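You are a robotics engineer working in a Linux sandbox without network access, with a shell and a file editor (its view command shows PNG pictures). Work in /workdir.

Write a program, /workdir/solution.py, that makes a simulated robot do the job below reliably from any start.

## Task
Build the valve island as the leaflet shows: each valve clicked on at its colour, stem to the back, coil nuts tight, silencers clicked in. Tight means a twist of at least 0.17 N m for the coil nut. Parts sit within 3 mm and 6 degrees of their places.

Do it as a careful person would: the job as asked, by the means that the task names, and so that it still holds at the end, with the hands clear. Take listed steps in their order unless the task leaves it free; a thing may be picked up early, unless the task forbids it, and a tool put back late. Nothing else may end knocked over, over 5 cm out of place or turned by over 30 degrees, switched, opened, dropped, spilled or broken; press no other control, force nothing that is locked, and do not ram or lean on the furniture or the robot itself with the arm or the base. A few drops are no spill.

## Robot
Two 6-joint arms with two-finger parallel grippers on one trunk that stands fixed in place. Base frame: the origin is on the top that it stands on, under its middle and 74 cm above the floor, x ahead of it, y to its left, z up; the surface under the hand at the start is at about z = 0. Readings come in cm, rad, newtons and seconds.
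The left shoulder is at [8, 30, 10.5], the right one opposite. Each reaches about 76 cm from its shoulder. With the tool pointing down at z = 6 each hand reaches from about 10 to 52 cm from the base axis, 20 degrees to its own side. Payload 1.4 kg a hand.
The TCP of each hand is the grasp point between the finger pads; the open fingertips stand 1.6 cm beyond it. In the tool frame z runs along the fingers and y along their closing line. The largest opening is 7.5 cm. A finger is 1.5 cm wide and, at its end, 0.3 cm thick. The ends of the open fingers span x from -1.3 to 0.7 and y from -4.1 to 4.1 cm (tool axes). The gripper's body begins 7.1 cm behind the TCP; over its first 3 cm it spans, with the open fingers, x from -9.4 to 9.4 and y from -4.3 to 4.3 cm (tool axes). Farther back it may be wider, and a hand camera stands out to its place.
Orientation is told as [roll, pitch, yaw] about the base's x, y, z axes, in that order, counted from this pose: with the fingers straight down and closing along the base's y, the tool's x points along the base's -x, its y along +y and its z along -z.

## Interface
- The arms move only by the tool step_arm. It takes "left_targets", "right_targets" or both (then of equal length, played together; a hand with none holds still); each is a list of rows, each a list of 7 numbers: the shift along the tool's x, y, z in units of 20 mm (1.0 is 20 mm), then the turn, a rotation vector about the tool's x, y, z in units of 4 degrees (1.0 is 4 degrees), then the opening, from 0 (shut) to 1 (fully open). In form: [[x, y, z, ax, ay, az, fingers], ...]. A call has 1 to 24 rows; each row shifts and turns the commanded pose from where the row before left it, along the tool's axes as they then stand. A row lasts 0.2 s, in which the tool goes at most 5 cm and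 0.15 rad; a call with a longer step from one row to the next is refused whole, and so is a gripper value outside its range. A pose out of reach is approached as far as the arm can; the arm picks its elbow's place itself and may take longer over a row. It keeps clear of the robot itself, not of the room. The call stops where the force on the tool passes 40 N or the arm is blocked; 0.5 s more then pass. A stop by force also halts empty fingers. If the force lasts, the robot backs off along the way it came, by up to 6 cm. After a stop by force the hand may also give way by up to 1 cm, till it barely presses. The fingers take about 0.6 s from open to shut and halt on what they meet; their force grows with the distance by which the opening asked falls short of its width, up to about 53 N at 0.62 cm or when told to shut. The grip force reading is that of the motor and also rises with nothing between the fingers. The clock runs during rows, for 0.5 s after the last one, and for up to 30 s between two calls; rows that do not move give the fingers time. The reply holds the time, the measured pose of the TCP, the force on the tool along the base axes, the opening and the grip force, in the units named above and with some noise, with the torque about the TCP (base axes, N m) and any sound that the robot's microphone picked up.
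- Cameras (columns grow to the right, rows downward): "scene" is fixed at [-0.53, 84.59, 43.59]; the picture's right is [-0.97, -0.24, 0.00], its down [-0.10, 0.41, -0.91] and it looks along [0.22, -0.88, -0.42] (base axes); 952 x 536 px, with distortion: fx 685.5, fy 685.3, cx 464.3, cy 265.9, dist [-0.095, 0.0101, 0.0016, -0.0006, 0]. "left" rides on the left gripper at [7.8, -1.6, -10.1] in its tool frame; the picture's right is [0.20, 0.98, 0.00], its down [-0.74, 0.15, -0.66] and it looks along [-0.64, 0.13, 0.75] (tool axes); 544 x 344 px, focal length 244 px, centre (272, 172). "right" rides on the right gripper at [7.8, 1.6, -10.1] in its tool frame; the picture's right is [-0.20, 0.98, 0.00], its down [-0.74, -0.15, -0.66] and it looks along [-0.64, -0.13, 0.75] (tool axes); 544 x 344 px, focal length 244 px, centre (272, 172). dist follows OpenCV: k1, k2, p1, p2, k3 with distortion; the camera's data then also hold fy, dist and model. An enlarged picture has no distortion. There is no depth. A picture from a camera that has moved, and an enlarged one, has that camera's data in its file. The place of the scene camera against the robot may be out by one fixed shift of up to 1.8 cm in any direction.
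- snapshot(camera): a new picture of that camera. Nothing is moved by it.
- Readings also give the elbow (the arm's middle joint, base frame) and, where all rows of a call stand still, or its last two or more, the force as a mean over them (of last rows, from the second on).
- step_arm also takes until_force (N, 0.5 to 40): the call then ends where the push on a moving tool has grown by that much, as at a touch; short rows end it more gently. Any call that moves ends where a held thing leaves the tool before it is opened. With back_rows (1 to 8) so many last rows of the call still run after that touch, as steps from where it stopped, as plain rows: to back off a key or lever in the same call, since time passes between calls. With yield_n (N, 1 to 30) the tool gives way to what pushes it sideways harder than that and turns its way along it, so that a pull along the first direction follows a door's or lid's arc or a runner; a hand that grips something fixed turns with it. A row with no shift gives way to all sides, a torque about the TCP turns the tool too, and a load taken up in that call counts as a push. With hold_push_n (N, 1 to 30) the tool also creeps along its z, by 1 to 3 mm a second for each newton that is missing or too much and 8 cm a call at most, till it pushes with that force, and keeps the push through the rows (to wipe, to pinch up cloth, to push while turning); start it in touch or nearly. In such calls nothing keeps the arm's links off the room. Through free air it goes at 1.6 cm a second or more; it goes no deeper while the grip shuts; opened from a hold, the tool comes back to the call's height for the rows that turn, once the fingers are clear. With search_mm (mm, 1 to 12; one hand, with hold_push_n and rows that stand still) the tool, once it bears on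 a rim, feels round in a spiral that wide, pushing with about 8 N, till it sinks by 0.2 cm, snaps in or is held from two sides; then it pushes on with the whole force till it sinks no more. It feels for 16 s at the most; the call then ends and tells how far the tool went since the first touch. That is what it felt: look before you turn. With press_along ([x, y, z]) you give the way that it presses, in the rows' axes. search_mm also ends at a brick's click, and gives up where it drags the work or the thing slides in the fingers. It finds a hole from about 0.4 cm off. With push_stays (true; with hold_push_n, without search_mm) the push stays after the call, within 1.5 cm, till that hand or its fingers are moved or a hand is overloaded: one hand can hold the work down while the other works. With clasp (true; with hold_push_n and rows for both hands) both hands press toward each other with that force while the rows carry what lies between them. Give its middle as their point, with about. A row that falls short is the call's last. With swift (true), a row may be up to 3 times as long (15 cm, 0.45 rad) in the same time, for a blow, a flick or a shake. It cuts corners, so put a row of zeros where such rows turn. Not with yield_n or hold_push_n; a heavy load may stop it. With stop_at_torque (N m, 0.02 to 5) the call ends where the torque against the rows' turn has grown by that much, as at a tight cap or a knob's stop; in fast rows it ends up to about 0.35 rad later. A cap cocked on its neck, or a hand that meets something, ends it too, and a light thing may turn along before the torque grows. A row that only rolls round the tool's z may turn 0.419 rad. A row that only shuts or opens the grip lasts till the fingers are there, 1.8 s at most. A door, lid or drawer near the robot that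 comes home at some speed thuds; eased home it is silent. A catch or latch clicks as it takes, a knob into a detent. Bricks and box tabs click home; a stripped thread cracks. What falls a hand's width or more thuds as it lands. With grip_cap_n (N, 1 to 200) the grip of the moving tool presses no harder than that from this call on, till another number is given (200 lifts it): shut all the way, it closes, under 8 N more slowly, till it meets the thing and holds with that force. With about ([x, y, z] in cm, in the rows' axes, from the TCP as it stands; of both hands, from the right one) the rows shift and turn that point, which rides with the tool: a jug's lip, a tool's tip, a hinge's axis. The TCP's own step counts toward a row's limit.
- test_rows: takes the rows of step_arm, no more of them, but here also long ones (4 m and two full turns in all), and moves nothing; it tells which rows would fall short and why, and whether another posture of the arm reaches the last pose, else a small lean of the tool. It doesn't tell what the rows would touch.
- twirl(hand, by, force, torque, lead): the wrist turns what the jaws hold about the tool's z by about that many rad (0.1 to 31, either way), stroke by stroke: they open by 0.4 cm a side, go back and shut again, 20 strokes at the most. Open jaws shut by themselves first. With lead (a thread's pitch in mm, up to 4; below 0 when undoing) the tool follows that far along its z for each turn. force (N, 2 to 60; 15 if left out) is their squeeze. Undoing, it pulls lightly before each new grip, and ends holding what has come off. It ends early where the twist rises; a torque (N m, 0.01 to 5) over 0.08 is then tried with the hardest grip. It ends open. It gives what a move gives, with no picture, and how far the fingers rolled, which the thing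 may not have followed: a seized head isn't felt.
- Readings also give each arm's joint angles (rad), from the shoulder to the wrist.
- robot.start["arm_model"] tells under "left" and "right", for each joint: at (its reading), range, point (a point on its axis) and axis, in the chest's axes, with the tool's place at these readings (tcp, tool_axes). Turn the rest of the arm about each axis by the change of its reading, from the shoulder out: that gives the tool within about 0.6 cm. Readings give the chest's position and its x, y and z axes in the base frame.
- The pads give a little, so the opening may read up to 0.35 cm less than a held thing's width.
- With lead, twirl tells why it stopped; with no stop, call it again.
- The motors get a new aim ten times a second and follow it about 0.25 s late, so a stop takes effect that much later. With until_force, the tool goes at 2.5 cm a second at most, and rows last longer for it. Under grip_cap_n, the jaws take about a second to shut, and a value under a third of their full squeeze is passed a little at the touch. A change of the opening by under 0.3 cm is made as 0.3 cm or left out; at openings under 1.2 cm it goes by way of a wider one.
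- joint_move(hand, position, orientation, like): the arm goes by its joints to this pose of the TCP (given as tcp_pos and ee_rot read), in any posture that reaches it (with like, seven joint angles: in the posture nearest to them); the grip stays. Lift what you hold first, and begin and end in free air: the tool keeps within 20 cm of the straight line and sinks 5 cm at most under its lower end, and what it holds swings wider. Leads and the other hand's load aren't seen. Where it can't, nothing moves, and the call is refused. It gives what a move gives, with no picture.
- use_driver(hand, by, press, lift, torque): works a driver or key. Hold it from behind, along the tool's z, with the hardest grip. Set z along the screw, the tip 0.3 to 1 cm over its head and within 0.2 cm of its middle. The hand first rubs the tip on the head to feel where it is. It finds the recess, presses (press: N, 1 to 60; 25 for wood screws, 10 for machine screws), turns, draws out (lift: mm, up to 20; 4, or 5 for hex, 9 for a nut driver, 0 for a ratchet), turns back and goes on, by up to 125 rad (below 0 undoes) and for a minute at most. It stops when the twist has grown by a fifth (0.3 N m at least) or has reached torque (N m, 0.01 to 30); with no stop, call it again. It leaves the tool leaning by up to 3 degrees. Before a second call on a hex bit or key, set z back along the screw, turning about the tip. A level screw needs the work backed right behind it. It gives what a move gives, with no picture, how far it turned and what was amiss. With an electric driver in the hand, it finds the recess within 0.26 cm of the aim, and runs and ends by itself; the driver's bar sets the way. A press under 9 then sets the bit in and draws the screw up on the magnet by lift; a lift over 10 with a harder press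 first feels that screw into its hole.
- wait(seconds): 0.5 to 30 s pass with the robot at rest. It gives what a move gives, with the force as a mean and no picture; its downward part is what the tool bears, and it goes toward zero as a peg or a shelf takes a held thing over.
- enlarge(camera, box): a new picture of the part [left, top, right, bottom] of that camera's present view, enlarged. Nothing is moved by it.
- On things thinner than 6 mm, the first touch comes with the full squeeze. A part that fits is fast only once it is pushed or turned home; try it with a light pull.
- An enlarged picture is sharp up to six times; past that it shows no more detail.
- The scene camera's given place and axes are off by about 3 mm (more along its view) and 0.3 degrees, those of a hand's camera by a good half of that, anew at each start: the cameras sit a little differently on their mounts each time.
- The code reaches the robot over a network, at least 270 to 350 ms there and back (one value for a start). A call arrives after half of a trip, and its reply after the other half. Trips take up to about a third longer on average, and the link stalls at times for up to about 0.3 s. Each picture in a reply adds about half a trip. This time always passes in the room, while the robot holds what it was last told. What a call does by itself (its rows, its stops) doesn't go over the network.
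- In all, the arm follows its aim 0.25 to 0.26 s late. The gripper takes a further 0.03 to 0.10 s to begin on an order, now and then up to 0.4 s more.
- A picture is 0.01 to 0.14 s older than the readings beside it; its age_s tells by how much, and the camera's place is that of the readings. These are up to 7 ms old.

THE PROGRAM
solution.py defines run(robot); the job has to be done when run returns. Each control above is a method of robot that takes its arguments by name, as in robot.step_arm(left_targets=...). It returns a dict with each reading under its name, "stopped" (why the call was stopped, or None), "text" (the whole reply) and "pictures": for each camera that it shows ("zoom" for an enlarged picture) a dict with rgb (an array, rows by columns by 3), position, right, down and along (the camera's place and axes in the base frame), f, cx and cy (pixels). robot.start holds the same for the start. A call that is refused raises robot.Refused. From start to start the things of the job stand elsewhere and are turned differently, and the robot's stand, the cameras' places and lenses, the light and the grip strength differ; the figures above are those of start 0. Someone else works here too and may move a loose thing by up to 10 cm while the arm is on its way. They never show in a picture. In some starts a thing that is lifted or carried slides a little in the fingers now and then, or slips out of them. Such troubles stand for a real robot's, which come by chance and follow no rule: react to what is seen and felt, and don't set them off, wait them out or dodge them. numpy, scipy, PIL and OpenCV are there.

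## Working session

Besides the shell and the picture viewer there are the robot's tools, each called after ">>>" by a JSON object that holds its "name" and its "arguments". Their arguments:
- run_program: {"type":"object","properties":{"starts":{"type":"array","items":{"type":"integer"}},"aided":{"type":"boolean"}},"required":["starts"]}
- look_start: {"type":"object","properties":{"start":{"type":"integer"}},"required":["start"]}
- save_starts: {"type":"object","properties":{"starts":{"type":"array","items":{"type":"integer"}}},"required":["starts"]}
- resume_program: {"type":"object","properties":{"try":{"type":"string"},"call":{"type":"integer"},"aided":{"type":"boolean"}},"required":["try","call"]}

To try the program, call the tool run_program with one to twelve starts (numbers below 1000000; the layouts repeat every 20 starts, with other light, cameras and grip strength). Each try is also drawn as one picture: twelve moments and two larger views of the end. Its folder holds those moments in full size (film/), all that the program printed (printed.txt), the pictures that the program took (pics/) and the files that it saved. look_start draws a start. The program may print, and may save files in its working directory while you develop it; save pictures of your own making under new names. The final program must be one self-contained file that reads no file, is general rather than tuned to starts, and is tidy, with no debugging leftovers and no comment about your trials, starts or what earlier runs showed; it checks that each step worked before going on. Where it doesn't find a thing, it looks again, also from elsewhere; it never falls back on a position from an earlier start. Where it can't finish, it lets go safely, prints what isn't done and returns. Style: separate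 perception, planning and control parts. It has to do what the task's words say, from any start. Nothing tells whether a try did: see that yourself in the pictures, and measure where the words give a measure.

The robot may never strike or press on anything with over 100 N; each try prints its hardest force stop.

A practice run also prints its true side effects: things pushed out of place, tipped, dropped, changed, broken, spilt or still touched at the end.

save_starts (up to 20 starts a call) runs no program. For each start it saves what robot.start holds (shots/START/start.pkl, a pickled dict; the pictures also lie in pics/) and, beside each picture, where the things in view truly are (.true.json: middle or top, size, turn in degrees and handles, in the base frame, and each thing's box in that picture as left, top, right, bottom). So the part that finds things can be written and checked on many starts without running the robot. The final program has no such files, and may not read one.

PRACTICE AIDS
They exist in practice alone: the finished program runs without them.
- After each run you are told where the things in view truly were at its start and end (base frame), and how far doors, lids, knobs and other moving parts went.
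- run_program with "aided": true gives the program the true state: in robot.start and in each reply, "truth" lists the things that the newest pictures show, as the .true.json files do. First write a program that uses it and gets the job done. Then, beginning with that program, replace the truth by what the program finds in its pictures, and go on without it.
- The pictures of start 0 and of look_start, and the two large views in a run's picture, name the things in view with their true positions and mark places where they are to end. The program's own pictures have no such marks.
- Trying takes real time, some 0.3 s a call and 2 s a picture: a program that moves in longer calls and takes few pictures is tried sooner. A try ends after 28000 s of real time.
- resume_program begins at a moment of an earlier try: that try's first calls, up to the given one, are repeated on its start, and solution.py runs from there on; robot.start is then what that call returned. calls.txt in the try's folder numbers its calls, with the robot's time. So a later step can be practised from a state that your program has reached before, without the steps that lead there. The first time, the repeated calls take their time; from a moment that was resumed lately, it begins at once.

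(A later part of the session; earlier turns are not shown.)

```bash
cd /workdir; cat src/g_planning.py
```

```text
# ======================================================================================
# Planning: room for the hand, routes, viewpoints, and grasps with the regrasps between them
# ======================================================================================

PARKED = np.array([-0.8, -0.15, 1.55, 1.35, 1.57, 0.8])
READY = np.array([0.0, -0.1, 1.7, 1.35, 1.57, 0.0])
ROUTE_CLEARANCE, JOINT_MARGIN = 1.5, 0.06
LEAST_GAP, REGRASP_COST = 0.7, 2.5
NUT_GRIP, STROKE_STEP = 0.5, 0.05


def carried(poses, points):
    """Points of a body at each of many poses."""
    return points @ poses[..., :3, :3].swapaxes(-1, -2) + poses[..., None, :3, 3]


def balls(points, radius):
    """Rows of x, y, z and radius."""
    return np.c_[points, np.full(len(points), radius)]


@functools.lru_cache
def hand_balls(hand, opening):
    """Balls that cover a hand, in the tool's frame."""
    parts = [balls(PALM.solids[0].skin(1.6), 0.5), balls([(-4.4, 0, z) for z in (-11, -14, -17)], 3.6)]
    lens = np.array([8.5, -1.8 if hand == "left" else 1.8, -10.9])
    parts += [balls([lens, lens - 1.5 * Z], 2.1), balls(np.linspace((-1.4, 0, -12), lens, 8), 1.1)]
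    for sign, finger in FINGERS.items():
        tip, blade, root = finger.solids
        for points, radius in ((np.vstack([tip.corners, tip.skin(0.55)]), 0.0), (blade.skin(1.1), 0.25), (root.skin(1.5), 0.4)):
            parts.append(balls(points + Y * sign * opening / 2, radius))
    return np.vstack(parts)


class Room:
    """How much room a hand has among the things of the scene and the robot's own body."""

    def __init__(self, scene, hand, postures, without=None):
        self.scene, self.hand, self.calibration = scene, hand, scene.calibration
        self.chain = self.calibration.chains[hand]
        fixed = [(TRUNK, np.eye(4))] + [(ARM_BASE, frame(chain.base)) for chain in self.calibration.chains.values()]
        self.bodies = [(shape, inverse(pose)) for shape, pose in scene.bodies(without) + fixed]
        other = HANDS[1 - HANDS.index(hand)]
        chain, q = self.calibration.chains[other], postures[other]
        shoulder, elbow, fore, wrist = chain.joints(q)
        self.robot = np.vstack([balls(np.linspace(shoulder, elbow, 7), 5.0), balls(np.linspace(elbow, fore, 7), 8.0),
                                balls([wrist, *moved(chain.forward(q), [(-4, 0, -7), (0, 0, -2), (7, 0, -11)])], 6.5)])

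    def at_points(self, points, radii=0.0):
        """Distances of points, or of balls, from everything but the table; they count up to 3 cm."""
        room = np.full(len(points), 3.0) + radii
        if self.scene.manifold_shape is not None:
            room = np.minimum(room, self.scene.clutter.distance(points) - 0.2)
        for shape, into in self.bodies:
            local = moved(into, points)
            close = np.maximum(shape.low - local, local - shape.high).max(1) < room
            if close.any():
                room[close] = np.minimum(room[close], shape.distance(local[close]))
        return room - radii

    def around(self, q, opening, load=None):
        """For each posture, the hand's distance from things, its height above the table and its distance from the arms."""
        cover = hand_balls(self.hand, round(opening, 1))
        if load is not None:
            cover = np.vstack([cover, balls(load, 0.1)])
        points, radii = carried(self.calibration.tool(self.hand, q), cover[:, :3]), cover[:, 3]
        things = self.at_points(points.reshape(-1, 3), np.tile(radii, len(q))).reshape(len(q), -1).min(1)
        joints = self.chain.joints(q)
        wrist = np.stack([joints[:, 2], joints[:, 3], joints[:, 3] + self.chain.wrist_axes(q)[:, :, 0] * 5], axis=1)
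        things = np.minimum(things, self.at_points(wrist.reshape(-1, 3), 4.0).reshape(-1, 3).min(1))
        some = (radii > 1) | (np.arange(len(radii)) % 4 == 0)
        robot = self._from_robot(q, np.concatenate([points[:, some], wrist], axis=1), np.r_[radii[some], 4.5, 3.5, 3.8])
        return np.array([things, (points[..., 2] - radii).min(1), robot])

    def _from_robot(self, q, points, radii):
        """For each posture, the distance of its balls from the arms, and from postures that the robot has barred."""
        joints = self.chain.joints(q)
        upper_arm = np.linspace(joints[:, 0], joints[:, 1], 7, axis=1)
        middles = np.concatenate([upper_arm, np.broadcast_to(self.robot[:, :3], (len(q), len(self.robot), 3))], axis=1)
        gaps = np.linalg.norm(points[:, :, None] - middles[:, None], axis=3) - np.r_[[4.6] * 7, self.robot[:, 3]]
        barred = [12 * np.abs(q - posture).max(1) - 2 for posture in self.chain.barred]
        return np.min([(gaps.min(2) - radii).min(1), *barred], axis=0)

    def clearance(self, q, opening):
        return self.around(np.atleast_2d(q), opening).min(0)

    def joint_margin(self, tools, rise):
        """How far the joints stay from their limits at tool poses, and on rising from them."""
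        return np.minimum(*(self.chain.margin(self.calibration.posture(self.hand, frame(Z * up) @ tools)) for up in (0, rise)))

    def _raised(self, q, up, back):
        T = self.chain.forward(q)
        q = self.chain.backward(shifted(T, up * Z - back * unit((T[:3, 3] - self.chain.base) * (1, 1, 0))))
        return np.clip(q, self.chain.limits[:, 0] + 0.04, self.chain.limits[:, 1] - 0.04)

    def _spare(self, path, opening, load):
        """The least room that is to spare on a path; near its ends less is asked for."""
        q = np.vstack([np.linspace(a, b, 2 + int(np.abs(b - a).max() / 0.04)) for a, b in zip(path, path[1:])])
        room = self.around(q, opening, load)
        along = np.r_[0, np.cumsum(np.linalg.norm(np.diff(self.chain.forward(q)[:, :3, 3], axis=0), axis=1))]
        asked = np.minimum(room[:, :1] + 0.2 * along, room[:, -1:] + 0.2 * (along[-1] - along)) - 0.25
        return (room - np.minimum(asked, ROUTE_CLEARANCE)).min()

    def route(self, start, end, opening, load=None):
        """Postures that lead clear of everything from one posture to another, or None."""
        lifts = [(0, 0), (3, 0), (6, 0), (9, 0), (13, 0), (3, 5), (8, 5), (13, 8), (18, 12)]
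        firsts, lasts = ([self._raised(q, *lift) for lift in lifts] for q in (start, end))
        paths = [np.array([start, a, b, end]) for a in firsts for b in lasts]
        paths.sort(key=lambda path: np.linalg.norm(np.diff(path[:, :4], axis=0), axis=1).sum())
        paths += [np.array([start, a, READY, b, end]) for a in firsts[2::2] for b in lasts[2::2]]
        best = (-0.8, None)
        for path in paths:
            spare = self._spare(path, opening, load)
            if spare >= 0:
                return path[1:]
            best = max(best, (spare, path[1:]), key=lambda pair: pair[0])
        return best[1]

    def viewpoint(self, q_now, points, distance, random, normals=None, opening=0.4):
        """A posture from which the camera sees points well, from the side of their normals. Returns its worth too."""
        count, mount = 3000, self.calibration.mount(self.hand)
        yaw, pitch, roll = random.uniform((-math.pi, -0.6, -0.4), (math.pi, 0.6, 0.4), (count, 3)).T
        tools = np.tile(np.eye(4), (count, 1, 1))
        tools[:, :3, :3] = about(2, yaw) @ about(1, pitch) @ about(0, roll) @ TOOL_DOWN
        sights = np.c_[random.uniform((-0.4, -0.5), (0.4, -0.25), (count, 2)), np.ones(count)]
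        sights *= distance * random.uniform(0.85, 1.3, (count, 1)) / np.linalg.norm(sights, axis=1, keepdims=True)
        tools[:, :3, 3] = points.mean(0) - (tools[:, :3, :3] @ moved(mount, sights)[..., None])[..., 0]
        q = self.calibration.posture(self.hand, tools)
        reached = (self.chain.margin(q) > JOINT_MARGIN) & (tools[:, 2, 3] > 5)
        q, tools = q[reached], tools[reached]
        offsets = points - (tools @ mount)[:, None, :3, 3]
        local, ranges = offsets @ (tools @ mount)[:, :3, :3], np.linalg.norm(offsets, axis=2)
        rays = offsets / ranges[..., None]
        worth = (np.abs(local[..., :2]) < local[..., 2:] * (1.05, 0.66)).all(2) * distance / ranges
        if normals is None:
            worth = worth * ramp(-rays[..., 2], 0.3, 0.8) * (1 - 0.3 * ramp(-rays[..., 2], 0.9, 0.97))
        else:
            worth = worth * ramp(-(rays * normals).sum(2), 0.2, 0.5)
        effort = 0.04 * np.abs(q - q_now).sum(1)
        best = (0.0, None)
        for i in np.argsort(effort - worth.mean(1))[:80]:
            if worth[i].mean() - effort[i] > best[0] and self.clearance(q[i], opening)[0] > 2:
                bodies = hand_bodies(tools[i], opening) + self.scene.bodies()
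                seen = cast(bodies, (tools[i] @ mount)[:3, 3], rays[i])[0] > ranges[i] - 0.3
                best = max(best, ((worth[i] * seen).mean() - effort[i], q[i]), key=lambda pair: pair[0])
        return best


@functools.lru_cache
def grasps_of(kind):
    """All grasps of a kind of part: the tool's pose in the part's frame, the width gripped, and a cost."""
    poses, widths, costs = [], [], []
    for point, axis, width, depths, aside in kind.pinches:
        hand = hand_balls("left", round(width + LEAST_GAP, 1))
        endwise = axis[2] != 0
        closings = (axis,) if kind.round and not endwise else (axis, -axis)
        steps = range(1 if kind.round and endwise else 48)
        for closing, step, depth, side in itertools.product(closings, steps, depths, sorted({-aside, 0, aside})):
            z = rotation(axis * step * 7.5 * DEG) @ (X if endwise else -Z)
            x = np.cross(closing, z)
            T = frame(point + (depth - FINGER_TIP) * z + side * x, np.c_[x, closing, z])
            if (kind.shape.distance(moved(T, hand[:, :3])) - hand[:, 3]).min() > 0.2:
                poses.append(T)
                widths.append(width)
                costs.append(0.5 * (1 - depth / max(depths)) + 0.3 * (width > 4) + 0.6 * (side != 0))
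    return np.array(poses), np.array(widths), np.array(costs)


class Place:
    """Somewhere that a part may be, and how far the hand must be able to rise there; a seat has its y on the manifold."""

    def __init__(self, pose, rise, y=None):
        self.pose, self.rise, self.y, self.final = pose, rise, y, y is not None


def rise_over(kind, pose):
    """How far the hand must rise for its fingertips to clear a part."""
    return np.ptp(moved(pose, kind.shape.corners)[:, 2]) + 1.5


class Move:
    """One carry: which hand takes which part with what tool pose and width, and where the part goes."""

    def __init__(self, part, hand, tool, width, place, put, cost):
        self.part, self.hand, self.tool, self.width = part, hand, tool, width
        self.place, self.put, self.cost = place, put, cost


class Carrying:
    """Plans how one part gets to one of its goals, if need be by way of free spots on the table.

    A node is one hand in one grasp with the part at one place. Nodes are costed roughly in bulk, and checked
    for room only when the cheapest chain of carries uses them. The slant is a further cost on the directions of
    the tool's axes, which brings about other grasps than those that have led to trouble.
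    """

    def __init__(self, scene, part, goals, slant, spots=(), width=None):
        self.scene, self.part = scene, part
        self.grasps, self.widths, self.grasp_costs = grasps_of(part.kind)
        if part.grip is not None:
            self.grasps = np.concatenate([self.grasps, inverse(part.grip)[None]])
            self.widths, self.grasp_costs = np.r_[self.widths, width], np.r_[self.grasp_costs, 1.0]
        self.rooms = {hand: Room(scene, hand, dict.fromkeys(HANDS, PARKED), part) for hand in HANDS}
        self.places, self.nodes = [], []
        self._add([Place(part.pose, rise_over(part.kind, part.pose))])
        self._add(goals)
        for rest, period in part.kind.rests[part.kind is SILENCER:part.kind.usual] if len(spots) else ():
            yaws = np.arange(0, FULL, 20 * DEG) if period else [0.0]
            rise = rise_over(part.kind, rest)
            self._add([Place(frame(spot, about(2, yaw)) @ rest, rise) for spot in spots for yaw in yaws])
        self.place, self.hand, self.grasp, self.tool, self.cost = (np.concatenate(a) for a in zip(*self.nodes))
        self.key = self.hand * len(self.grasps) + self.grasp
        self.cost += (self.tool[:, :3, :3] * slant).sum((1, 2)) + np.linalg.norm(slant, axis=0).sum()
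        self.final = np.array([place.final for place in self.places])[self.place]
        self.checked = np.zeros(len(self.cost), bool)

    def _add(self, places):
        """Adds the nodes of places that differ only by a shift and a yaw."""
        first, final, kind = len(self.places), places[0].final, self.part.kind
        self.places += places
        local = (kind.alike[:, None] @ self.grasps).reshape(-1, 4, 4)
        grasp = np.tile(np.arange(len(self.grasps)), len(kind.alike))
        tools = places[0].pose @ local
        cover = hand_balls("left", 3.0)
        lowest = (tools[:, 2, :3] @ cover[:, :3].T + tools[:, 2, 3:] - cover[:, 3]).min(1)
        tilt = np.arccos(np.clip(-tools[:, 2, 2], -1, 1))
        keep = (lowest > 0.04) & (np.abs(tools[:, 2, 1]) < 0.2) & (tilt < (kind.seat.tilt if final else 1.05))
        cost = (self.grasp_costs[grasp] + (1.5 if final else 0.6) * tilt + 2 * np.abs(tools[:, 2, 1]))[keep]
        tools = np.array([place.pose for place in places])[:, None] @ local[keep]
        if final:
            cost = cost + 0.3 * (1 + tools[..., 0, 0]) + 2 * np.maximum(0, -tools[..., 2, 0] - 0.35)
        for number, hand in enumerate(HANDS):
            margin = self.rooms[hand].joint_margin(tools, places[0].rise)
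            place, index = np.nonzero(margin > JOINT_MARGIN)
            self.nodes.append((first + place, np.full(len(place), number), grasp[keep][index], tools[place, index],
                               (cost + 3 * np.maximum(0, 0.25 - margin))[place, index]))

    def _check(self, node):
        hand, place = HANDS[self.hand[node]], self.places[self.place[node]]
        room, q = self.rooms[hand], self.scene.calibration.posture(hand, self.tool[node])
        things, table, arms = room.around(q[None], self.widths[self.grasp[node]] + LEAST_GAP)[:, 0]
        things = min(things, arms)
        if self.place[node] and not place.final:
            things = min(things, room.at_points(moved(place.pose, self.part.kind.shape.skin)).min() - 1)
        self.checked[node] = True
        self.cost[node] += np.inf if things < 0.1 else 2.5 * max(0, 0.7 - things) + 4 * max(0, 0.25 - table)

    def _cheapest(self, held):
        """The nodes of the cheapest chain: take, put, take, put and so on; a held part is not taken first."""
        start, between_ = self.place == 0, (self.place > 0) & ~self.final
        putting = np.where(self.final, self.cost, np.inf)
        for _ in range(4):
            onward = np.full(2 * len(self.grasps), np.inf)
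            np.minimum.at(onward, self.key, putting)
            taking = self.cost + onward[self.key]
            leaving = np.full(len(self.places), np.inf)
            np.minimum.at(leaving, self.place, taking)
            putting = np.where(between_, self.cost + REGRASP_COST + leaving[self.place], putting)
        choice, chain = np.where(start, taking, np.inf) if held is None else np.where(held, putting, np.inf), []
        if not np.isfinite(choice.min(initial=np.inf)):
            return np.inf, []
        total = choice.min()
        while not (chain and self.final[chain[-1]]):
            chain.append(node := int(choice.argmin()))
            if (len(chain) + (held is not None)) % 2:
                choice = np.where(self.key == self.key[node], putting, np.inf)
            else:
                choice = np.where(self.place == self.place[node], taking, np.inf)
        return total, chain

    def _solve(self, held=None):
        for _ in range(600):
            total, chain = self._cheapest(held)
            if self.checked[chain].all():
                return total, chain
            for node in chain:
                if not self.checked[node]:
                    self._check(node)
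        return np.inf, []

    def first_move(self):
        for node in np.flatnonzero(self.place == 0):
            self._check(node)
        total, chain = self._solve()
        return self._move(*chain[:2], total) if chain else None

    def move_of_held(self, hand):
        """Where the part goes next from the grip that a hand has on it."""
        total, chain = self._solve(self.key == (HANDS.index(hand) + 1) * len(self.grasps) - 1)
        return self._move(chain[0], chain[0], total) if chain else None

    def _move(self, take, put, total):
        return Move(self.part, HANDS[self.hand[take]], self.tool[take], self.widths[self.grasp[take]],
                    self.places[self.place[put]], self.tool[put], total)


def free_spots(scene, part, random, count=14):
    """Spots of bare table, well spread, where a part can be set down and taken again."""
    x, y = np.meshgrid(np.arange(11.0, 44, 1.5), scene.manifold[1, 3] + np.arange(-27.0, 27, 1.5))
    spots = np.c_[x.ravel(), y.ravel(), np.zeros(x.size)]
    room = Room(scene, HANDS[0], dict.fromkeys(HANDS, PARKED), part)
    ring = np.vstack([about(2, np.arange(8) * math.pi / 4) @ X * radius for radius in (1.5, 4)]) + Z * 0.5
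    spots = spots[room.at_points((spots[:, None] + ring).reshape(-1, 3)).reshape(len(spots), -1).min(1) > 1.5]
    chosen = list(spots[random.permutation(len(spots))[:1]])
    while 0 < len(chosen) < min(count, len(spots)):
        chosen.append(spots[np.linalg.norm(spots[:, None] - chosen, axis=2).min(1).argmax()])
    return chosen


def plan_move(scene, parts, goals, random, variety):
    """The first carry of the cheapest way to bring one of the parts to one of the goals, or None."""
    def cheapest(moves):
        return min(filter(None, moves), key=lambda move: move.cost, default=None)

    slant = random.normal(0, 0.15, (3, 3)) * variety
    direct = cheapest(Carrying(scene, part, goals, slant).first_move() for part in parts)
    if direct and direct.cost < REGRASP_COST + 2:
        return direct
    return cheapest(Carrying(scene, part, goals, slant, free_spots(scene, part, random)).first_move() for part in parts)


def plan_held(scene, part, hand, width, goals, random):
    """The carry for a part that is in a hand already, or None."""
    return Carrying(scene, part, goals, np.zeros((3, 3)), free_spots(scene, part, random), width).move_of_held(hand)


def plan_lay_down(scene, part, hand, tool, random):
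    """A carry that lays a held part on the nearest bare table just as it hangs, or None."""
    room, pose = Room(scene, hand, dict.fromkeys(HANDS, PARKED)), tool @ part.grip
    lowest = min(moved(pose, part.kind.shape.corners)[:, 2].min(), tool[2, 3] - FINGER_TIP)
    for shift in sorted(free_spots(scene, part, random, 40) - np.r_[pose[:2, 3], lowest], key=np.linalg.norm):
        put = shifted(tool, shift)
        q = scene.calibration.posture(hand, put)
        if room.joint_margin(put, 4) > 0 and room.around(q[None], FULL_OPENING)[::2].min() > 0:
            return Move(part, hand, tool, None, Place(shifted(pose, shift), rise_over(part.kind, pose)), put, 0)
    return None


def adapted(scene, move):
    """A move with its end made to suit the grip that the hand truly has, or None if it then lacks room."""
    put = nearest_tool(move.part.kind, move.place.pose, move.part.grip, move.put)
    room = Room(scene, move.hand, dict.fromkeys(HANDS, PARKED))
    things, table, arms = room.around(scene.calibration.posture(move.hand, put)[None], move.width + LEAST_GAP)[:, 0]
    if room.joint_margin(put, move.place.rise) < JOINT_MARGIN / 3 or min(things, arms) < -0.1 or table < -0.35:
        return None
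    return Move(move.part, move.hand, move.tool, move.width, move.place, put, move.cost)


def seat_pose(scene, kind, y, above=0.0):
    return scene.manifold @ kind.seated(y, above)


def seat_of(scene, kind, y):
    """Where a part is let go at a station or port; the place's rise takes it just clear of what it goes over."""
    return Place(seat_pose(scene, kind, y, kind.seat.drop), kind.seat.entry - kind.seat.drop + 1.0, y)


def nearest_tool(kind, pose, grip, near):
    """The tool pose that has a held part at a pose: of those that are alike, the nearest to another."""
    if kind.round:
        R = (inverse(pose) @ near @ grip)[:3, :3]
        return pose @ turned(Z * math.atan2(R[1, 0] - R[0, 1], R[0, 0] + R[1, 1])) @ inverse(grip)
    return min(pose @ kind.alike @ inverse(grip), key=lambda tool: separation(tool, near)[1])


def upright_tools(pose, tip, yaws):
    """Tool poses that point down along a pose's z, with the fingertips at a height above its origin."""
    return np.array([pose @ frame(Z * (tip + FINGER_TIP), about(2, yaw) @ TOOL_DOWN) for yaw in yaws])


def turnable(scene, hand, tools):
    """Which tool poses a hand can take, leaning by no more than a grip on a nut allows."""
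    calibration, chain = scene.calibration, scene.calibration.chains[hand]
    q = calibration.leaning_posture(hand, tools)
    upright = (calibration.tool(hand, q)[:, :3, 2] * tools[:, :3, 2]).sum(1) > math.cos(3.5 * DEG)
    return upright & (chain.margin(q) > 0.02) & (np.abs(q[:, 5]) < chain.limits[5, 1] - 0.12)


def plan_stroke(scene, hand, y):
    """The yaws, clockwise, of the longest stroke that a hand can give the nut at a station."""
    yaws = np.arange(FULL, -FULL, -STROKE_STEP)
    runs, count = ndimage.label(turnable(scene, hand, upright_tools(seat_pose(scene, NUT, y), NUT_GRIP, yaws)))
    return max((yaws[runs == n + 1] for n in range(count)), key=len, default=yaws[:0])


def plan_first_stroke(scene, hand, y, tool):
    """Tool poses that turn a held nut clockwise about its stem, by up to half a turn."""
    seat = seat_pose(scene, NUT, y)
    tools = seat @ np.array([turned(-Z * angle) for angle in np.arange(0, HALF, STROKE_STEP)]) @ inverse(seat) @ tool
    return tools[:max(1, np.cumprod(turnable(scene, hand, tools)).sum())]


def plan_nut_entry(scene, move):
    """The tool's pose for putting a held nut on: with room for a first stroke, and a view from the front or back."""
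    seat, room = move.place.pose, Room(scene, move.hand, dict.fromkeys(HANDS, PARKED))
    tools = seat @ NUT.alike @ inverse(seat) @ move.put
    strokes = np.array([len(plan_first_stroke(scene, move.hand, move.place.y, tool)) for tool in tools]) * STROKE_STEP
    worth = np.minimum(strokes, 1.6) + np.abs(tools[:, 0, 0]) - 0.2 * tools[:, 0, 0]
    return tools[np.argmax(worth + 40 * np.minimum(room.joint_margin(tools, move.place.rise), JOINT_MARGIN))]


def plan_upright(scene, part, y, tip, opening, yaw_step):
    """The hand and tool pose that best bring the fingertips down to a height on a part at its seat."""
    tools, choices = upright_tools(seat_pose(scene, part.kind, y), tip, np.arange(0, FULL, yaw_step)), []
    for hand in HANDS:
        room = Room(scene, hand, dict.fromkeys(HANDS, PARKED), part)
        worth = np.minimum(room.joint_margin(tools, 5), 0.3 * room.clearance(scene.calibration.posture(hand, tools), opening))
        choices += [(min(w, 0.25) - 0.03 * T[0, 0], hand, T) for w, T in zip(worth, tools) if w > 0.02]
    return max(choices, key=lambda choice: choice[0], default=(0, None, None))[1:]


def search_places(scene, near):
    """Places to look at for a part that is missing: round where it was last, then all over the table."""
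    around = [] if near is None else [near * (1, 1, 0) + 9 * way for way in (0 * X, Y, -Y, X, -X)]
    return around + [moved(scene.manifold, (x, y, 0)) for y in (0, 20, -20, 33, -33) for x in (15, -7)]


def manifold_views(scene, hand):
    """Postures high over the manifold, much like those in which the hand will work on it."""
    chain, side = scene.calibration.chains[hand], 1 if hand == "left" else -1
    tools = [scene.manifold @ frame((x, side * y, 15), about(2, side * yaw) @ TOOL_DOWN)
             for x, y, yaw in ((-2, 9, 0.5), (-2, 0, 0), (-3, -6, -0.5))]
    return [q for q in chain.backward(np.array(tools)) if chain.margin(q) > 0.02]
```

```bash
cd /workdir; cat src/e_scene.py; cat dev/logp.py; cat dev/e8.py dev/e12.py
```

```text
# ======================================================================================
# Perception: the scene as it is known from all pictures
# ======================================================================================

GOOD_PART, FAIR_PART, GOOD_MANIFOLD = 0.55, 0.4, 0.55
WORK_ZONE = 37
LOOKS = {"brass": ["brass", "glare"]}


class Part:
    """A part. While it is held, grip is its pose in the tool's frame; once it is mounted, seat is its y on the manifold."""

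    def __init__(self, kind, pose, quality):
        self.kind, self.pose, self.quality = kind, pose, quality
        self.grip, self.seat, self.mishaps = None, None, 0
        self.tight, self.turns, self.proud = kind is not NUT, 0.0, 0.0
        self.label = np.zeros(4)

    @property
    def mounted(self):
        return self.seat is not None

    @property
    def middle(self):
        return moved(self.pose, self.kind.body)

    @property
    def label_known(self):
        second, first = np.sort(self.label)[-2:]
        return first - second > 1.2

    def weigh_label(self, shot, others):
        """Adds a picture's evidence on a coil's label, and turns the pose so that the label is on its -x face."""
        self.label += label_evidence(shot, self.pose, others)
        side = int(self.label.argmax())
        self.pose, self.label = self.pose @ spins(4)[side], np.roll(self.label, -side)


class Clutter:
    """What else stands on the table: wherever no picture has shown the bare mat, or a known thing, behind a place."""

    CELL = 0.5
    LEVELS = np.array([0.3, 1.0, 2.0, 3.5, 5.0, 7.0, 9.0, 11.0, 13.0])

    def __init__(self):
        axes = [np.arange(low, high, self.CELL) for low, high in zip(FIELD_LOW, FIELD_HIGH)]
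        self.upright = np.stack(np.meshgrid(*axes, self.LEVELS, indexing="ij"), -1).astype(np.float32)
        self.leaning = self.upright + np.outer(self.LEVELS / LEAFLET_SLOPE, X).astype(np.float32)
        self.unseen = np.ones((2, *self.upright.shape[:3]), bool)
        self._field = None

    def carve(self, shot, known, held=()):
        mat = cv2.morphologyEx((shot.colours.like("mat") > 0.5).astype(np.uint8), cv2.MORPH_OPEN, round_kernel(5))
        tape = (shot.colours.like("yellow") > 0.3) & cv2.dilate(mat, round_kernel(21))
        floor = cv2.morphologyEx(mat | tape | shot.covered(known), cv2.MORPH_CLOSE, round_kernel(5))
        floor = (floor > 0) & ~shot.covered(shot.hand_bodies() + list(held))
        for points, unseen in zip((self.upright, self.leaning), self.unseen):
            pixels = shot.pixels(points[unseen])
            free = shot.view.inside(pixels)
            free[free] = floor[tuple(pixels[free, ::-1].astype(int).T)]
            unseen[unseen] = ~free
        self._field = None

    def heights(self):
        """Columns where something may stand, and slopes where a leaflet may lean."""
        columns = np.r_[0, self.LEVELS[1:], self.LEVELS[-1] + 1][np.cumprod(self.unseen[0], axis=2).sum(2)]
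        columns = ndimage.grey_opening(columns, size=(2, 2))
        leaning = ndimage.binary_opening(self.unseen[1].all(2), np.ones((3, 16)))
        leaning[:int((24 - FIELD_LOW[0]) / self.CELL)] = False
        columns[ndimage.binary_dilation(leaning, np.ones((11, 3)))] = 0
        behind = np.cumsum(np.cumsum(leaning, axis=0) > 0, axis=0) * self.CELL
        return np.where(behind > 0, np.minimum(behind * LEAFLET_SLOPE, 27), columns)

    def distance(self, points):
        if self._field is None:
            heights = self.heights()[..., None]
            empty = (np.arange(64) * self.CELL > heights) | (heights == 0)
            self._field = (ndimage.distance_transform_edt(empty) * self.CELL - 0.25).astype(np.float32)
        index = (points - np.r_[FIELD_LOW, 0]) / self.CELL
        return ndimage.map_coordinates(self._field, index.T, order=1, mode="nearest")


class Scene:
    def __init__(self, calibration):
        self.calibration = calibration
        self.colours, self.manifold_shape, self.rack = None, None, None
        self.parts, self.clutter, self.last_seen = [], Clutter(), {}

    @property
    def manifold(self):
        return self.calibration.manifold()

    def fixtures(self):
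        return [(self.manifold_shape, self.manifold)] + ([] if self.rack is None else [(RACK, self.rack)])

    def bodies(self, without=None):
        """The known things, but for the table and for what is held."""
        return self.fixtures() + [(p.kind.shape, p.pose) for p in self.parts if p is not without and p.grip is None]

    def surroundings(self, shot, without=None):
        """Everything that shows in a shot, but for one part."""
        held = [(p.kind.shape, shot.tool @ p.grip) for p in self.parts if p.grip is not None and p is not without]
        return shot.hand_bodies() + self.bodies(without) + held + [(TABLE, np.eye(4))]

    def loose(self, kind):
        return [p for p in self.parts if p.kind is kind and not p.mounted]

    def missing(self, kind):
        return NEEDED[kind] - sum(p.kind is kind for p in self.parts)

    def forget(self, part, place, fallen):
        """Notes that a part is lost near a place."""
        self.parts.remove(part)
        self.last_seen[part.kind] = (place, fallen)

    def fit_held(self, shot, part):
        """A held part's pose in the tool's frame: near where it was, unless it fits clearly better farther off."""
        lever, others, best = adjoint(inverse(part.grip)), self.surroundings(shot, part), None
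        for shift, swing, turn in ((0.15, 1.5, 0.8), (0.4, 7, 1.5), (0.9, 16, 3)):
            if swing < 10 or best.quality < 0.72:
                doubt = lever @ spread((shift, 0.12, shift), np.array([turn, swing, turn]) * DEG) @ lever.T
                fit = fit_part(shot, part.kind.shape, shot.tool @ part.grip, doubt, others)
                best = fit if best is None or fit.quality > best.quality + 0.04 else best
        log("  grip", "q %.2f share %.2f" % (best.quality, best.share), to_step(inverse(shot.tool) @ best.pose @ inverse(part.grip)) * (1, 1, 1, 57, 57, 57))  #dev
        show(shot, best, part.kind.name)  #dev
        return inverse(shot.tool) @ best.pose if best.quality > FAIR_PART else part.grip

    def fit_seated(self, shot, part, y):
        """Fits a part that has been let go at a seat: on its guides, unless it fits clearly better off them."""
        seat, others = self.manifold @ part.kind.seated(y), self.surroundings(shot, part)
        guided, loose = (fit_part(shot, part.kind.shape, shifted(seat, 0.2 * Z), doubt, others) for doubt in (
            spread((0.04, 0.04, 0.35), (DEG, DEG, 3 * DEG)), spread((0.4, 0.4, 0.5), 7 * DEG)))
        fit = loose if loose.quality > guided.quality + 0.06 else guided
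        show(shot, fit, part.kind.name)  #dev
        log("  off seat", part.kind.name, "q %.2f %.2f share %.2f" % (guided.quality, loose.quality, fit.share), to_step(inverse(seat) @ fit.pose) * (1, 1, 1, 57, 57, 57), truth_of(part, fit.pose))  #dev
        fit.quality *= fit.share > 0.3
        return fit

    def off_seat(self, shot, part, y, fit):
        """Takes in a fit of a part at a seat. Returns the part's small step from the seat."""
        part.pose = fit.pose
        if part.kind is COIL:
            part.weigh_label(shot, self.surroundings(shot, part))
        return to_step(inverse(self.manifold @ part.kind.seated(y)) @ part.pose) * (1, 1, 1, 1, 1, not part.kind.round)

    def find_manifold(self, shots):
        """Looks for the manifold by its tabs and takes in the best sight of it."""
        lever = adjoint(frame((-3.4, 0, DECK)))
        doubt, sights = lever @ spread((0.3, 0.3, 0.8), (4 * DEG, 4 * DEG, 2 * DEG)) @ lever.T, []
        for shot in shots:
            others = shot.hand_bodies() + [(TABLE, np.eye(4))]
            for pose, order in manifold_guesses(shot):
                if self.colours in (None, order):
                    fit = fit_model(shot.view, shot.camera, manifold_shape(order), pose, doubt, others)
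                    if fit.quality > GOOD_MANIFOLD and fit.count > 100:
                        sights.append((fit.quality * math.sqrt(fit.count), fit, shot, order))
        if not sights:
            return False
        _, fit, shot, order = max(sights, key=lambda sight: sight[0])
        if self.colours is None:
            self.colours, self.manifold_shape = order, manifold_shape(order)
            self.calibration.state[:3] = *fit.pose[:2, 3], math.atan2(fit.pose[1, 0], fit.pose[0, 0])
        self._learn(shot, fit)
        return True

    def sight_manifold(self, shot):
        """Fits the manifold where it is expected, and learns from that where the camera is."""
        doubt = 6 * self.calibration.doubt(shot.hand, shot.q)
        island, members = self.manifold_shape, [self.manifold_shape]
        for part in self.parts:
            if part.mounted and part.kind in VALVES.values():
                island = island.joined(part.kind.shape, part.kind.seated(part.seat))
                members.append(part.kind.shape)
        others = [body for body in self.surroundings(shot) if body[0] not in members]
        fit = fit_model(shot.view, shot.camera, island, self.manifold, doubt, others)
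        show(shot, fit)  #dev
        if fit.quality > GOOD_MANIFOLD and fit.count > 80:
            self._learn(shot, fit)
        return shot.sighted is not None

    def _learn(self, shot, fit):
        seen = inverse(shot.camera) @ fit.pose
        self.calibration.learn(shot.hand, shot.q, seen, fit.covariance)
        shot.sighted = self.calibration.blend(shot.hand, shot.q, seen, fit.covariance)
        for part in self.parts:
            if part.mounted:
                part.pose = self.manifold @ part.kind.seated(part.seat)

    def _ways(self, kind, place, fallen):
        """The ways in which a part that is seen at a place may rest, each with the height of what carries it."""
        if self.rack is None:
            at_rack = kind is GASKET
        else:
            at_rack = RACK.distance(moved(inverse(self.rack), place[None]))[0] < 2.5
        levels = {0.0}
        if fallen:
            firm = [(p.kind.shape, p.pose) for p in self.parts if p.mounted] + self.fixtures()
            depths = [cast(firm, place * (1, 1, 0) + offset + 20 * Z, -Z[None])[0][0] for offset in (0, X, -X, Y, -Y)]
            levels |= {round(20 - depth, 1) for depth in depths if np.isfinite(depth)}
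        ways = {(n, level) for n in range(len(kind.rests) if fallen else kind.usual) for level in levels}
        if kind is SILENCER or (kind is GASKET and at_rack):
            ways.discard((0, 0.0))
        if at_rack and kind.stored:
            ways.add((0, kind.stored))
        return sorted(ways)

    def _judge(self, kind, pose, shots, without=None):
        """Fits a guess in the first shot and checks it in the two others that show it best."""
        def fitted(shot, start, shift, yaw):
            return fit_part(shot, kind.shape, start, resting_doubt(start, shift, yaw), self.surroundings(shot, without))

        fits = [fitted(shots[0], pose, 0.25, 7 * DEG)]
        pose, middle = fits[0].pose, moved(fits[0].pose, kind.body)
        if fits[0].quality < 0.7 * GOOD_PART or fits[0].share < 0.5:
            return 0.0, pose
        corners = moved(pose, kind.shape.solids[0].corners)
        showing = [s for s in shots[1:] if s.sees(corners).mean() > 0.8]
        showing.sort(key=lambda s: np.linalg.norm(s.camera[:3, 3] - middle))
        fits += [fit for fit in (fitted(s, pose, 0.2, 4 * DEG) for s in showing[:2]) if fit.share > 0.6]
        places = np.array([moved(fit.pose, kind.body) for fit in fits])
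        qualities = np.array([fit.quality for fit in fits])
        mean = np.average(places, axis=0, weights=qualities ** 2 + 1e-9)
        scatter = np.linalg.norm(places - mean, axis=1).mean()
        return (qualities.mean() + qualities.max()) / 2 - 0.3 * max(0, scatter - 0.12), shifted(pose, mean - middle)

    def identify(self, kinds, place, shots, fallen, without=None):
        """The part that best explains a patch of colour in the first shot, or None."""
        others, found = self.surroundings(shots[0], without)[:-1], []
        for kind in kinds:
            for pose, way in resting_guesses(shots[0], kind, place, self._ways(kind, place, fallen), others):
                quality, pose = self._judge(kind, pose, shots, without)
                found.append(Part(kind, pose, quality - (way >= kind.usual) * (0.22 if kind is NUT else 0.04)))
        best = max(found, key=lambda part: part.quality, default=None)
        return best if best and best.quality > GOOD_PART else None

    def search(self, shots, wanted=tuple(NEEDED), near=None, fallen=False):
        """Looks in shots for the wanted parts that are missing: in the work zone, or round a place."""
        hidden = [shot.covered(self.surroundings(shot), but=("mat", "white", "deck", "mirror")) for shot in shots]
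        for colour in dict.fromkeys(kind.colour for kind in wanted if self.missing(kind) > 0):
            kinds = [kind for kind in NEEDED if kind.colour == colour]
            seeds = [(shot, place) for shot, mask in zip(shots, hidden) for look in LOOKS.get(colour, [colour])
                     for place in patches(shot, look, mask) if self._may_lie_at(place, near)]
            seeds.sort(key=lambda seed: np.linalg.norm(seed[0].camera[:3, 3] - seed[1]))
            found, refused = [], []
            for shot, place in seeds:
                ray = unit(place - shot.camera[:3, 3])[None]
                if (np.isfinite(cast([(p.kind.shape, p.pose) for p in found], shot.camera[:3, 3], ray)[0][0])
                        or sum(np.linalg.norm(place - other) < 2 for other in refused) >= 4):
                    continue
                part = self.identify(kinds, place, [shot] + [s for s in shots if s is not shot], fallen)
                if part and all(np.linalg.norm(part.middle - p.middle) > 1.7 for p in found + self.parts):
                    found.append(part)
                else:
                    refused.append(place)
            for part in sorted(found, key=lambda p: -p.quality):
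                if self.missing(part.kind) > 0:
                    self.parts.append(part)
                    for shot in shots if part.kind is COIL else ():
                        part.weigh_label(shot, self.surroundings(shot, part))

    def _may_lie_at(self, place, near):
        x, y, _ = moved(inverse(self.manifold), place)
        if near is not None:
            return np.linalg.norm(place - near) < 16
        return abs(y) < WORK_ZONE and x < 29 and np.linalg.norm(place[:2]) > 5

    def find_rack(self, shots):
        """Fits the rack under the gaskets that it holds."""
        sights = []
        for gasket, post in itertools.product([p for p in self.loose(GASKET) if p.pose[2, 3] > 1], POSTS):
            pose = frame(gasket.pose[:3, 3] * (1, 1, 0), self.manifold[:3, :3]) @ frame(-Y * post)
            for shot in sorted(shots, key=lambda s: -s.sees(moved(pose, RACK.skin[::10])).mean())[:2]:
                fit = fit_model(shot.view, shot.camera, RACK, pose, resting_doubt(pose, 0.3, 2 * DEG), self.surroundings(shot))
                sights.append((fit.quality * math.sqrt(fit.count), fit.quality, fit.pose))
        _, quality, pose = max(sights, key=lambda sight: sight[0], default=(0, 0, None))
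        self.rack = pose if quality > 0.45 else None

    def carve(self, shots):
        for shot in shots:
            held = [(p.kind.shape, shot.tool @ p.grip) for p in self.parts if p.grip is not None]
            self.clutter.carve(shot, self.bodies(), held)

import builtins,pickle,time,os
np.set_printoptions(precision=2,suppress=True,linewidth=170)
_LOG=open('log.txt','w');_T0=time.time();DEV=dict(n=0,truth=[],robot=None,calls=0,time=0)
def log(*a): builtins.print('[%d c%d p%d]'%(DEV['time'],DEV['calls'],DEV['n']),*a,file=_LOG,flush=True)
DUMP=True
_init=Scene.__init__
def _spy_init(self,*a): _init(self,*a);DEV['scene']=self
Scene.__init__=_spy_init
class Spy:
    def __init__(s,r): s._r=r;s.start=r.start;s.Refused=r.Refused;DEV['robot']=s
    def __getattr__(s,n):
        f=getattr(s._r,n)
        def g(**k):
            DEV['calls']+=1;r=f(**k);DEV['time']=r.get('time_s',DEV['time'])
            if r.get('pictures'): DEV['truth']=r.get('truth') or []
            if r.get('stopped'): log('   STOPPED',n,r['stopped'])
            for l in r['text'].split('\n'):
                if n=="twirl" and not l.startswith(("left_","right_","chest","time")) or "heard" in l.lower() or 'click' in l or 'thud' in l or ('reach' in l and 'every row' not in l): log('   TEXT',l[:200])
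            return r
        return g
def keep(shot,picture):
    DEV['n']+=1;shot.n=DEV['n'];shot.fits=[];shot.truth=DEV['truth'];shot.picture=picture
_NAMES={'black gasket':'gasket','solenoid coil':'coil'}
def truth_of(part,pose=None):
    c=moved(part.pose if pose is None else pose,part.kind.shape.middle)
    o=[o for o in DEV['truth'] if _NAMES.get(o['name'],o['name'])==part.kind.name]
    if not o: return ''
    o=min(o,key=lambda o:np.linalg.norm(c-o['centre']))
    return 'TRUTH %s yaw %s tilt %s err %s'%(o['centre'],o['yaw'],o['tilt'],c-o['centre'])
def show(shot,fit,name='manifold'):
    if not hasattr(shot,'n'): return
    if DUMP: pickle.dump(dict(n=shot.n,pic={**shot.picture,'rgb':cv2.imencode('.png',shot.picture['rgb'])[1]},balance=shot.view.balance,camera=shot.camera,tool=shot.tool,width=shot.width,name=name,pose=fit.pose,q=fit.quality,
        colours=DEV['scene'].colours,manifold=DEV['scene'].manifold,parts=[(p.kind.name,p.pose if p.grip is None else shot.tool@p.grip) for p in DEV['scene'].parts]),open('fits.pkl','ab'))
    view=shot.view;shot.fits.append(fit)
    im=np.clip(view.rgb*view.balance,0,255).astype(np.uint8)[:,:,::-1].copy()
    for f in shot.fits:
        e=f.edges
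        if e is None: continue
        px=view.project(moved(inverse(e.camera)@f.pose,e.points));w=e.nearest(e.linearised(f.pose)[0],1.5)[1]
        for p,k in zip(px,w): cv2.circle(im,(int((p[0]-.5)*16),int((p[1]-.5)*16)),12,(0,255,0) if k>.4 else (255,0,255),-1,cv2.LINE_AA,4)
    cv2.imwrite('f%03d.jpg'%shot.n,im[::-1,::-1],[1,90])
def save_state(w,name):
    sc=w.scene
    pickle.dump(dict(calls=DEV['calls'],n=DEV['n'],cal=w.calibration.__dict__|{'chains':{h:c.__dict__ for h,c in w.calibration.chains.items()}},hand=w.arm.hand,last=[(k.name,v) for k,v in sc.last_seen.items()],colours=sc.colours,rack=sc.rack,unseen=np.packbits(sc.clutter.unseen),balance=w.balance,
        parts=[p.__dict__|{'kind':p.kind.name} for p in sc.parts],arms={h:{k:v for k,v in a.__dict__.items() if k in('opening','in_step','aim','q','width')}|{'fr':a.friction.__dict__} for h,a in w.arms.items()},
        lens={h:{k:v for k,v in w.lenses[h].items()} for h in HANDS}),open('state_%s.pkl'%name,'wb'))
    log('STATE',name)
def load_state(w,data):
    c=pickle.loads(data);sc=w.scene
    for h,d in c['cal'].pop('chains').items(): w.calibration.chains[h].__dict__.update(d)
    w.calibration.__dict__.update(c['cal']);sc.colours=c['colours'];sc.manifold_shape=manifold_shape(sc.colours);sc.rack=c['rack']
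    sc.clutter.unseen=np.unpackbits(c['unseen'])[:sc.clutter.unseen.size].reshape(sc.clutter.unseen.shape)>0;w.balance=c['balance'];w.lenses=c['lens']
    K={k.name:k for k in NEEDED}
    for d in c['parts']:
        p=Part(K[d['kind']],None,0);m=d.pop('mounted',False);p.__dict__.update(d);p.seat=min(STATIONS,key=lambda y:abs(y-(inverse(sc.manifold)@p.pose)[1,3])) if m else p.seat;p.kind=K[d['kind']];sc.parts.append(p)
        if p.grip is not None: w.held=p
    for h,d in c['arms'].items(): w.arms[h].friction.__dict__.update(d.pop('fr'));w.arms[h].__dict__.update(d)
    w.arm=w.arms[c.get('hand',max(HANDS,key=lambda h:np.abs(w.arms[h].q-PARKED).max()))];sc.last_seen={K[k]:v for k,v in c.get('last',[])}
    DEV['calls']=c['calls'];DEV['n']=c['n']
def resumed(robot,path):
    import copy
    data=STATE_DATA
    w=Fitter.__new__(Fitter);w.robot=robot=Spy(robot);cal=w.calibration=Calibration.__new__(Calibration);cal.chains={h:Chain.__new__(Chain) for h in HANDS}
    w.scene=Scene(cal);w.random=np.random.default_rng(0);w.held=None;w.arms={}
    for h in HANDS:
        a=w.arms[h]=Arm.__new__(Arm);a.robot=robot;a.hand=h;a.calibration=cal;a.chain=cal.chains[h];a.friction=Friction();a.clicked=False;a.trim=np.eye(4);a.reply=robot.start;a.twist=0
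    load_state(w,data);return w
def err(w,arm,seat):
    P=arm.pose@w.held.grip;T=nearest_tool(w.held.kind,seat,w.held.grip,arm.pose)@w.held.grip
    return to_step(inverse(T)@P)*(1,1,1,57,57,57)*([1]*6 if T[0,0]>0 else [-1,-1,1,-1,-1,1])

_run=run
_Job_init=Job.__init__
def _job_init(self,robot):
    if 'STATE_DATA' in globals():
        self.fitter=resumed(robot._r,'');self.robot=self.fitter.robot;self.scene=self.fitter.scene;self.attempt=0
        self.survey=lambda:None
        if 'prepare' in globals(): prepare(self)
    else: _Job_init(self,robot)
Job.__init__=_job_init
def run(robot):
    _run(Spy(robot))
    log('END','real %d s'%(time.time()-_T0),'cpu %d'%time.process_time())
def prepare(job):
    sc=job.scene
    for p in sc.parts:
        if p.mounted: p.pose=seat_pose(sc,p.kind,p.seat)
def prepare(job):
    sc=job.scene
    for p in sc.parts:
        if p.mounted: p.pose=seat_pose(sc,p.kind,p.seat)
        if p.kind is NUT and p.mounted: p.tight=False;p.turns=6.3
    def build():
        job.persist(job.install,NUT,job.open_seats(NUT,STATIONS));return []
    job.build=build
```

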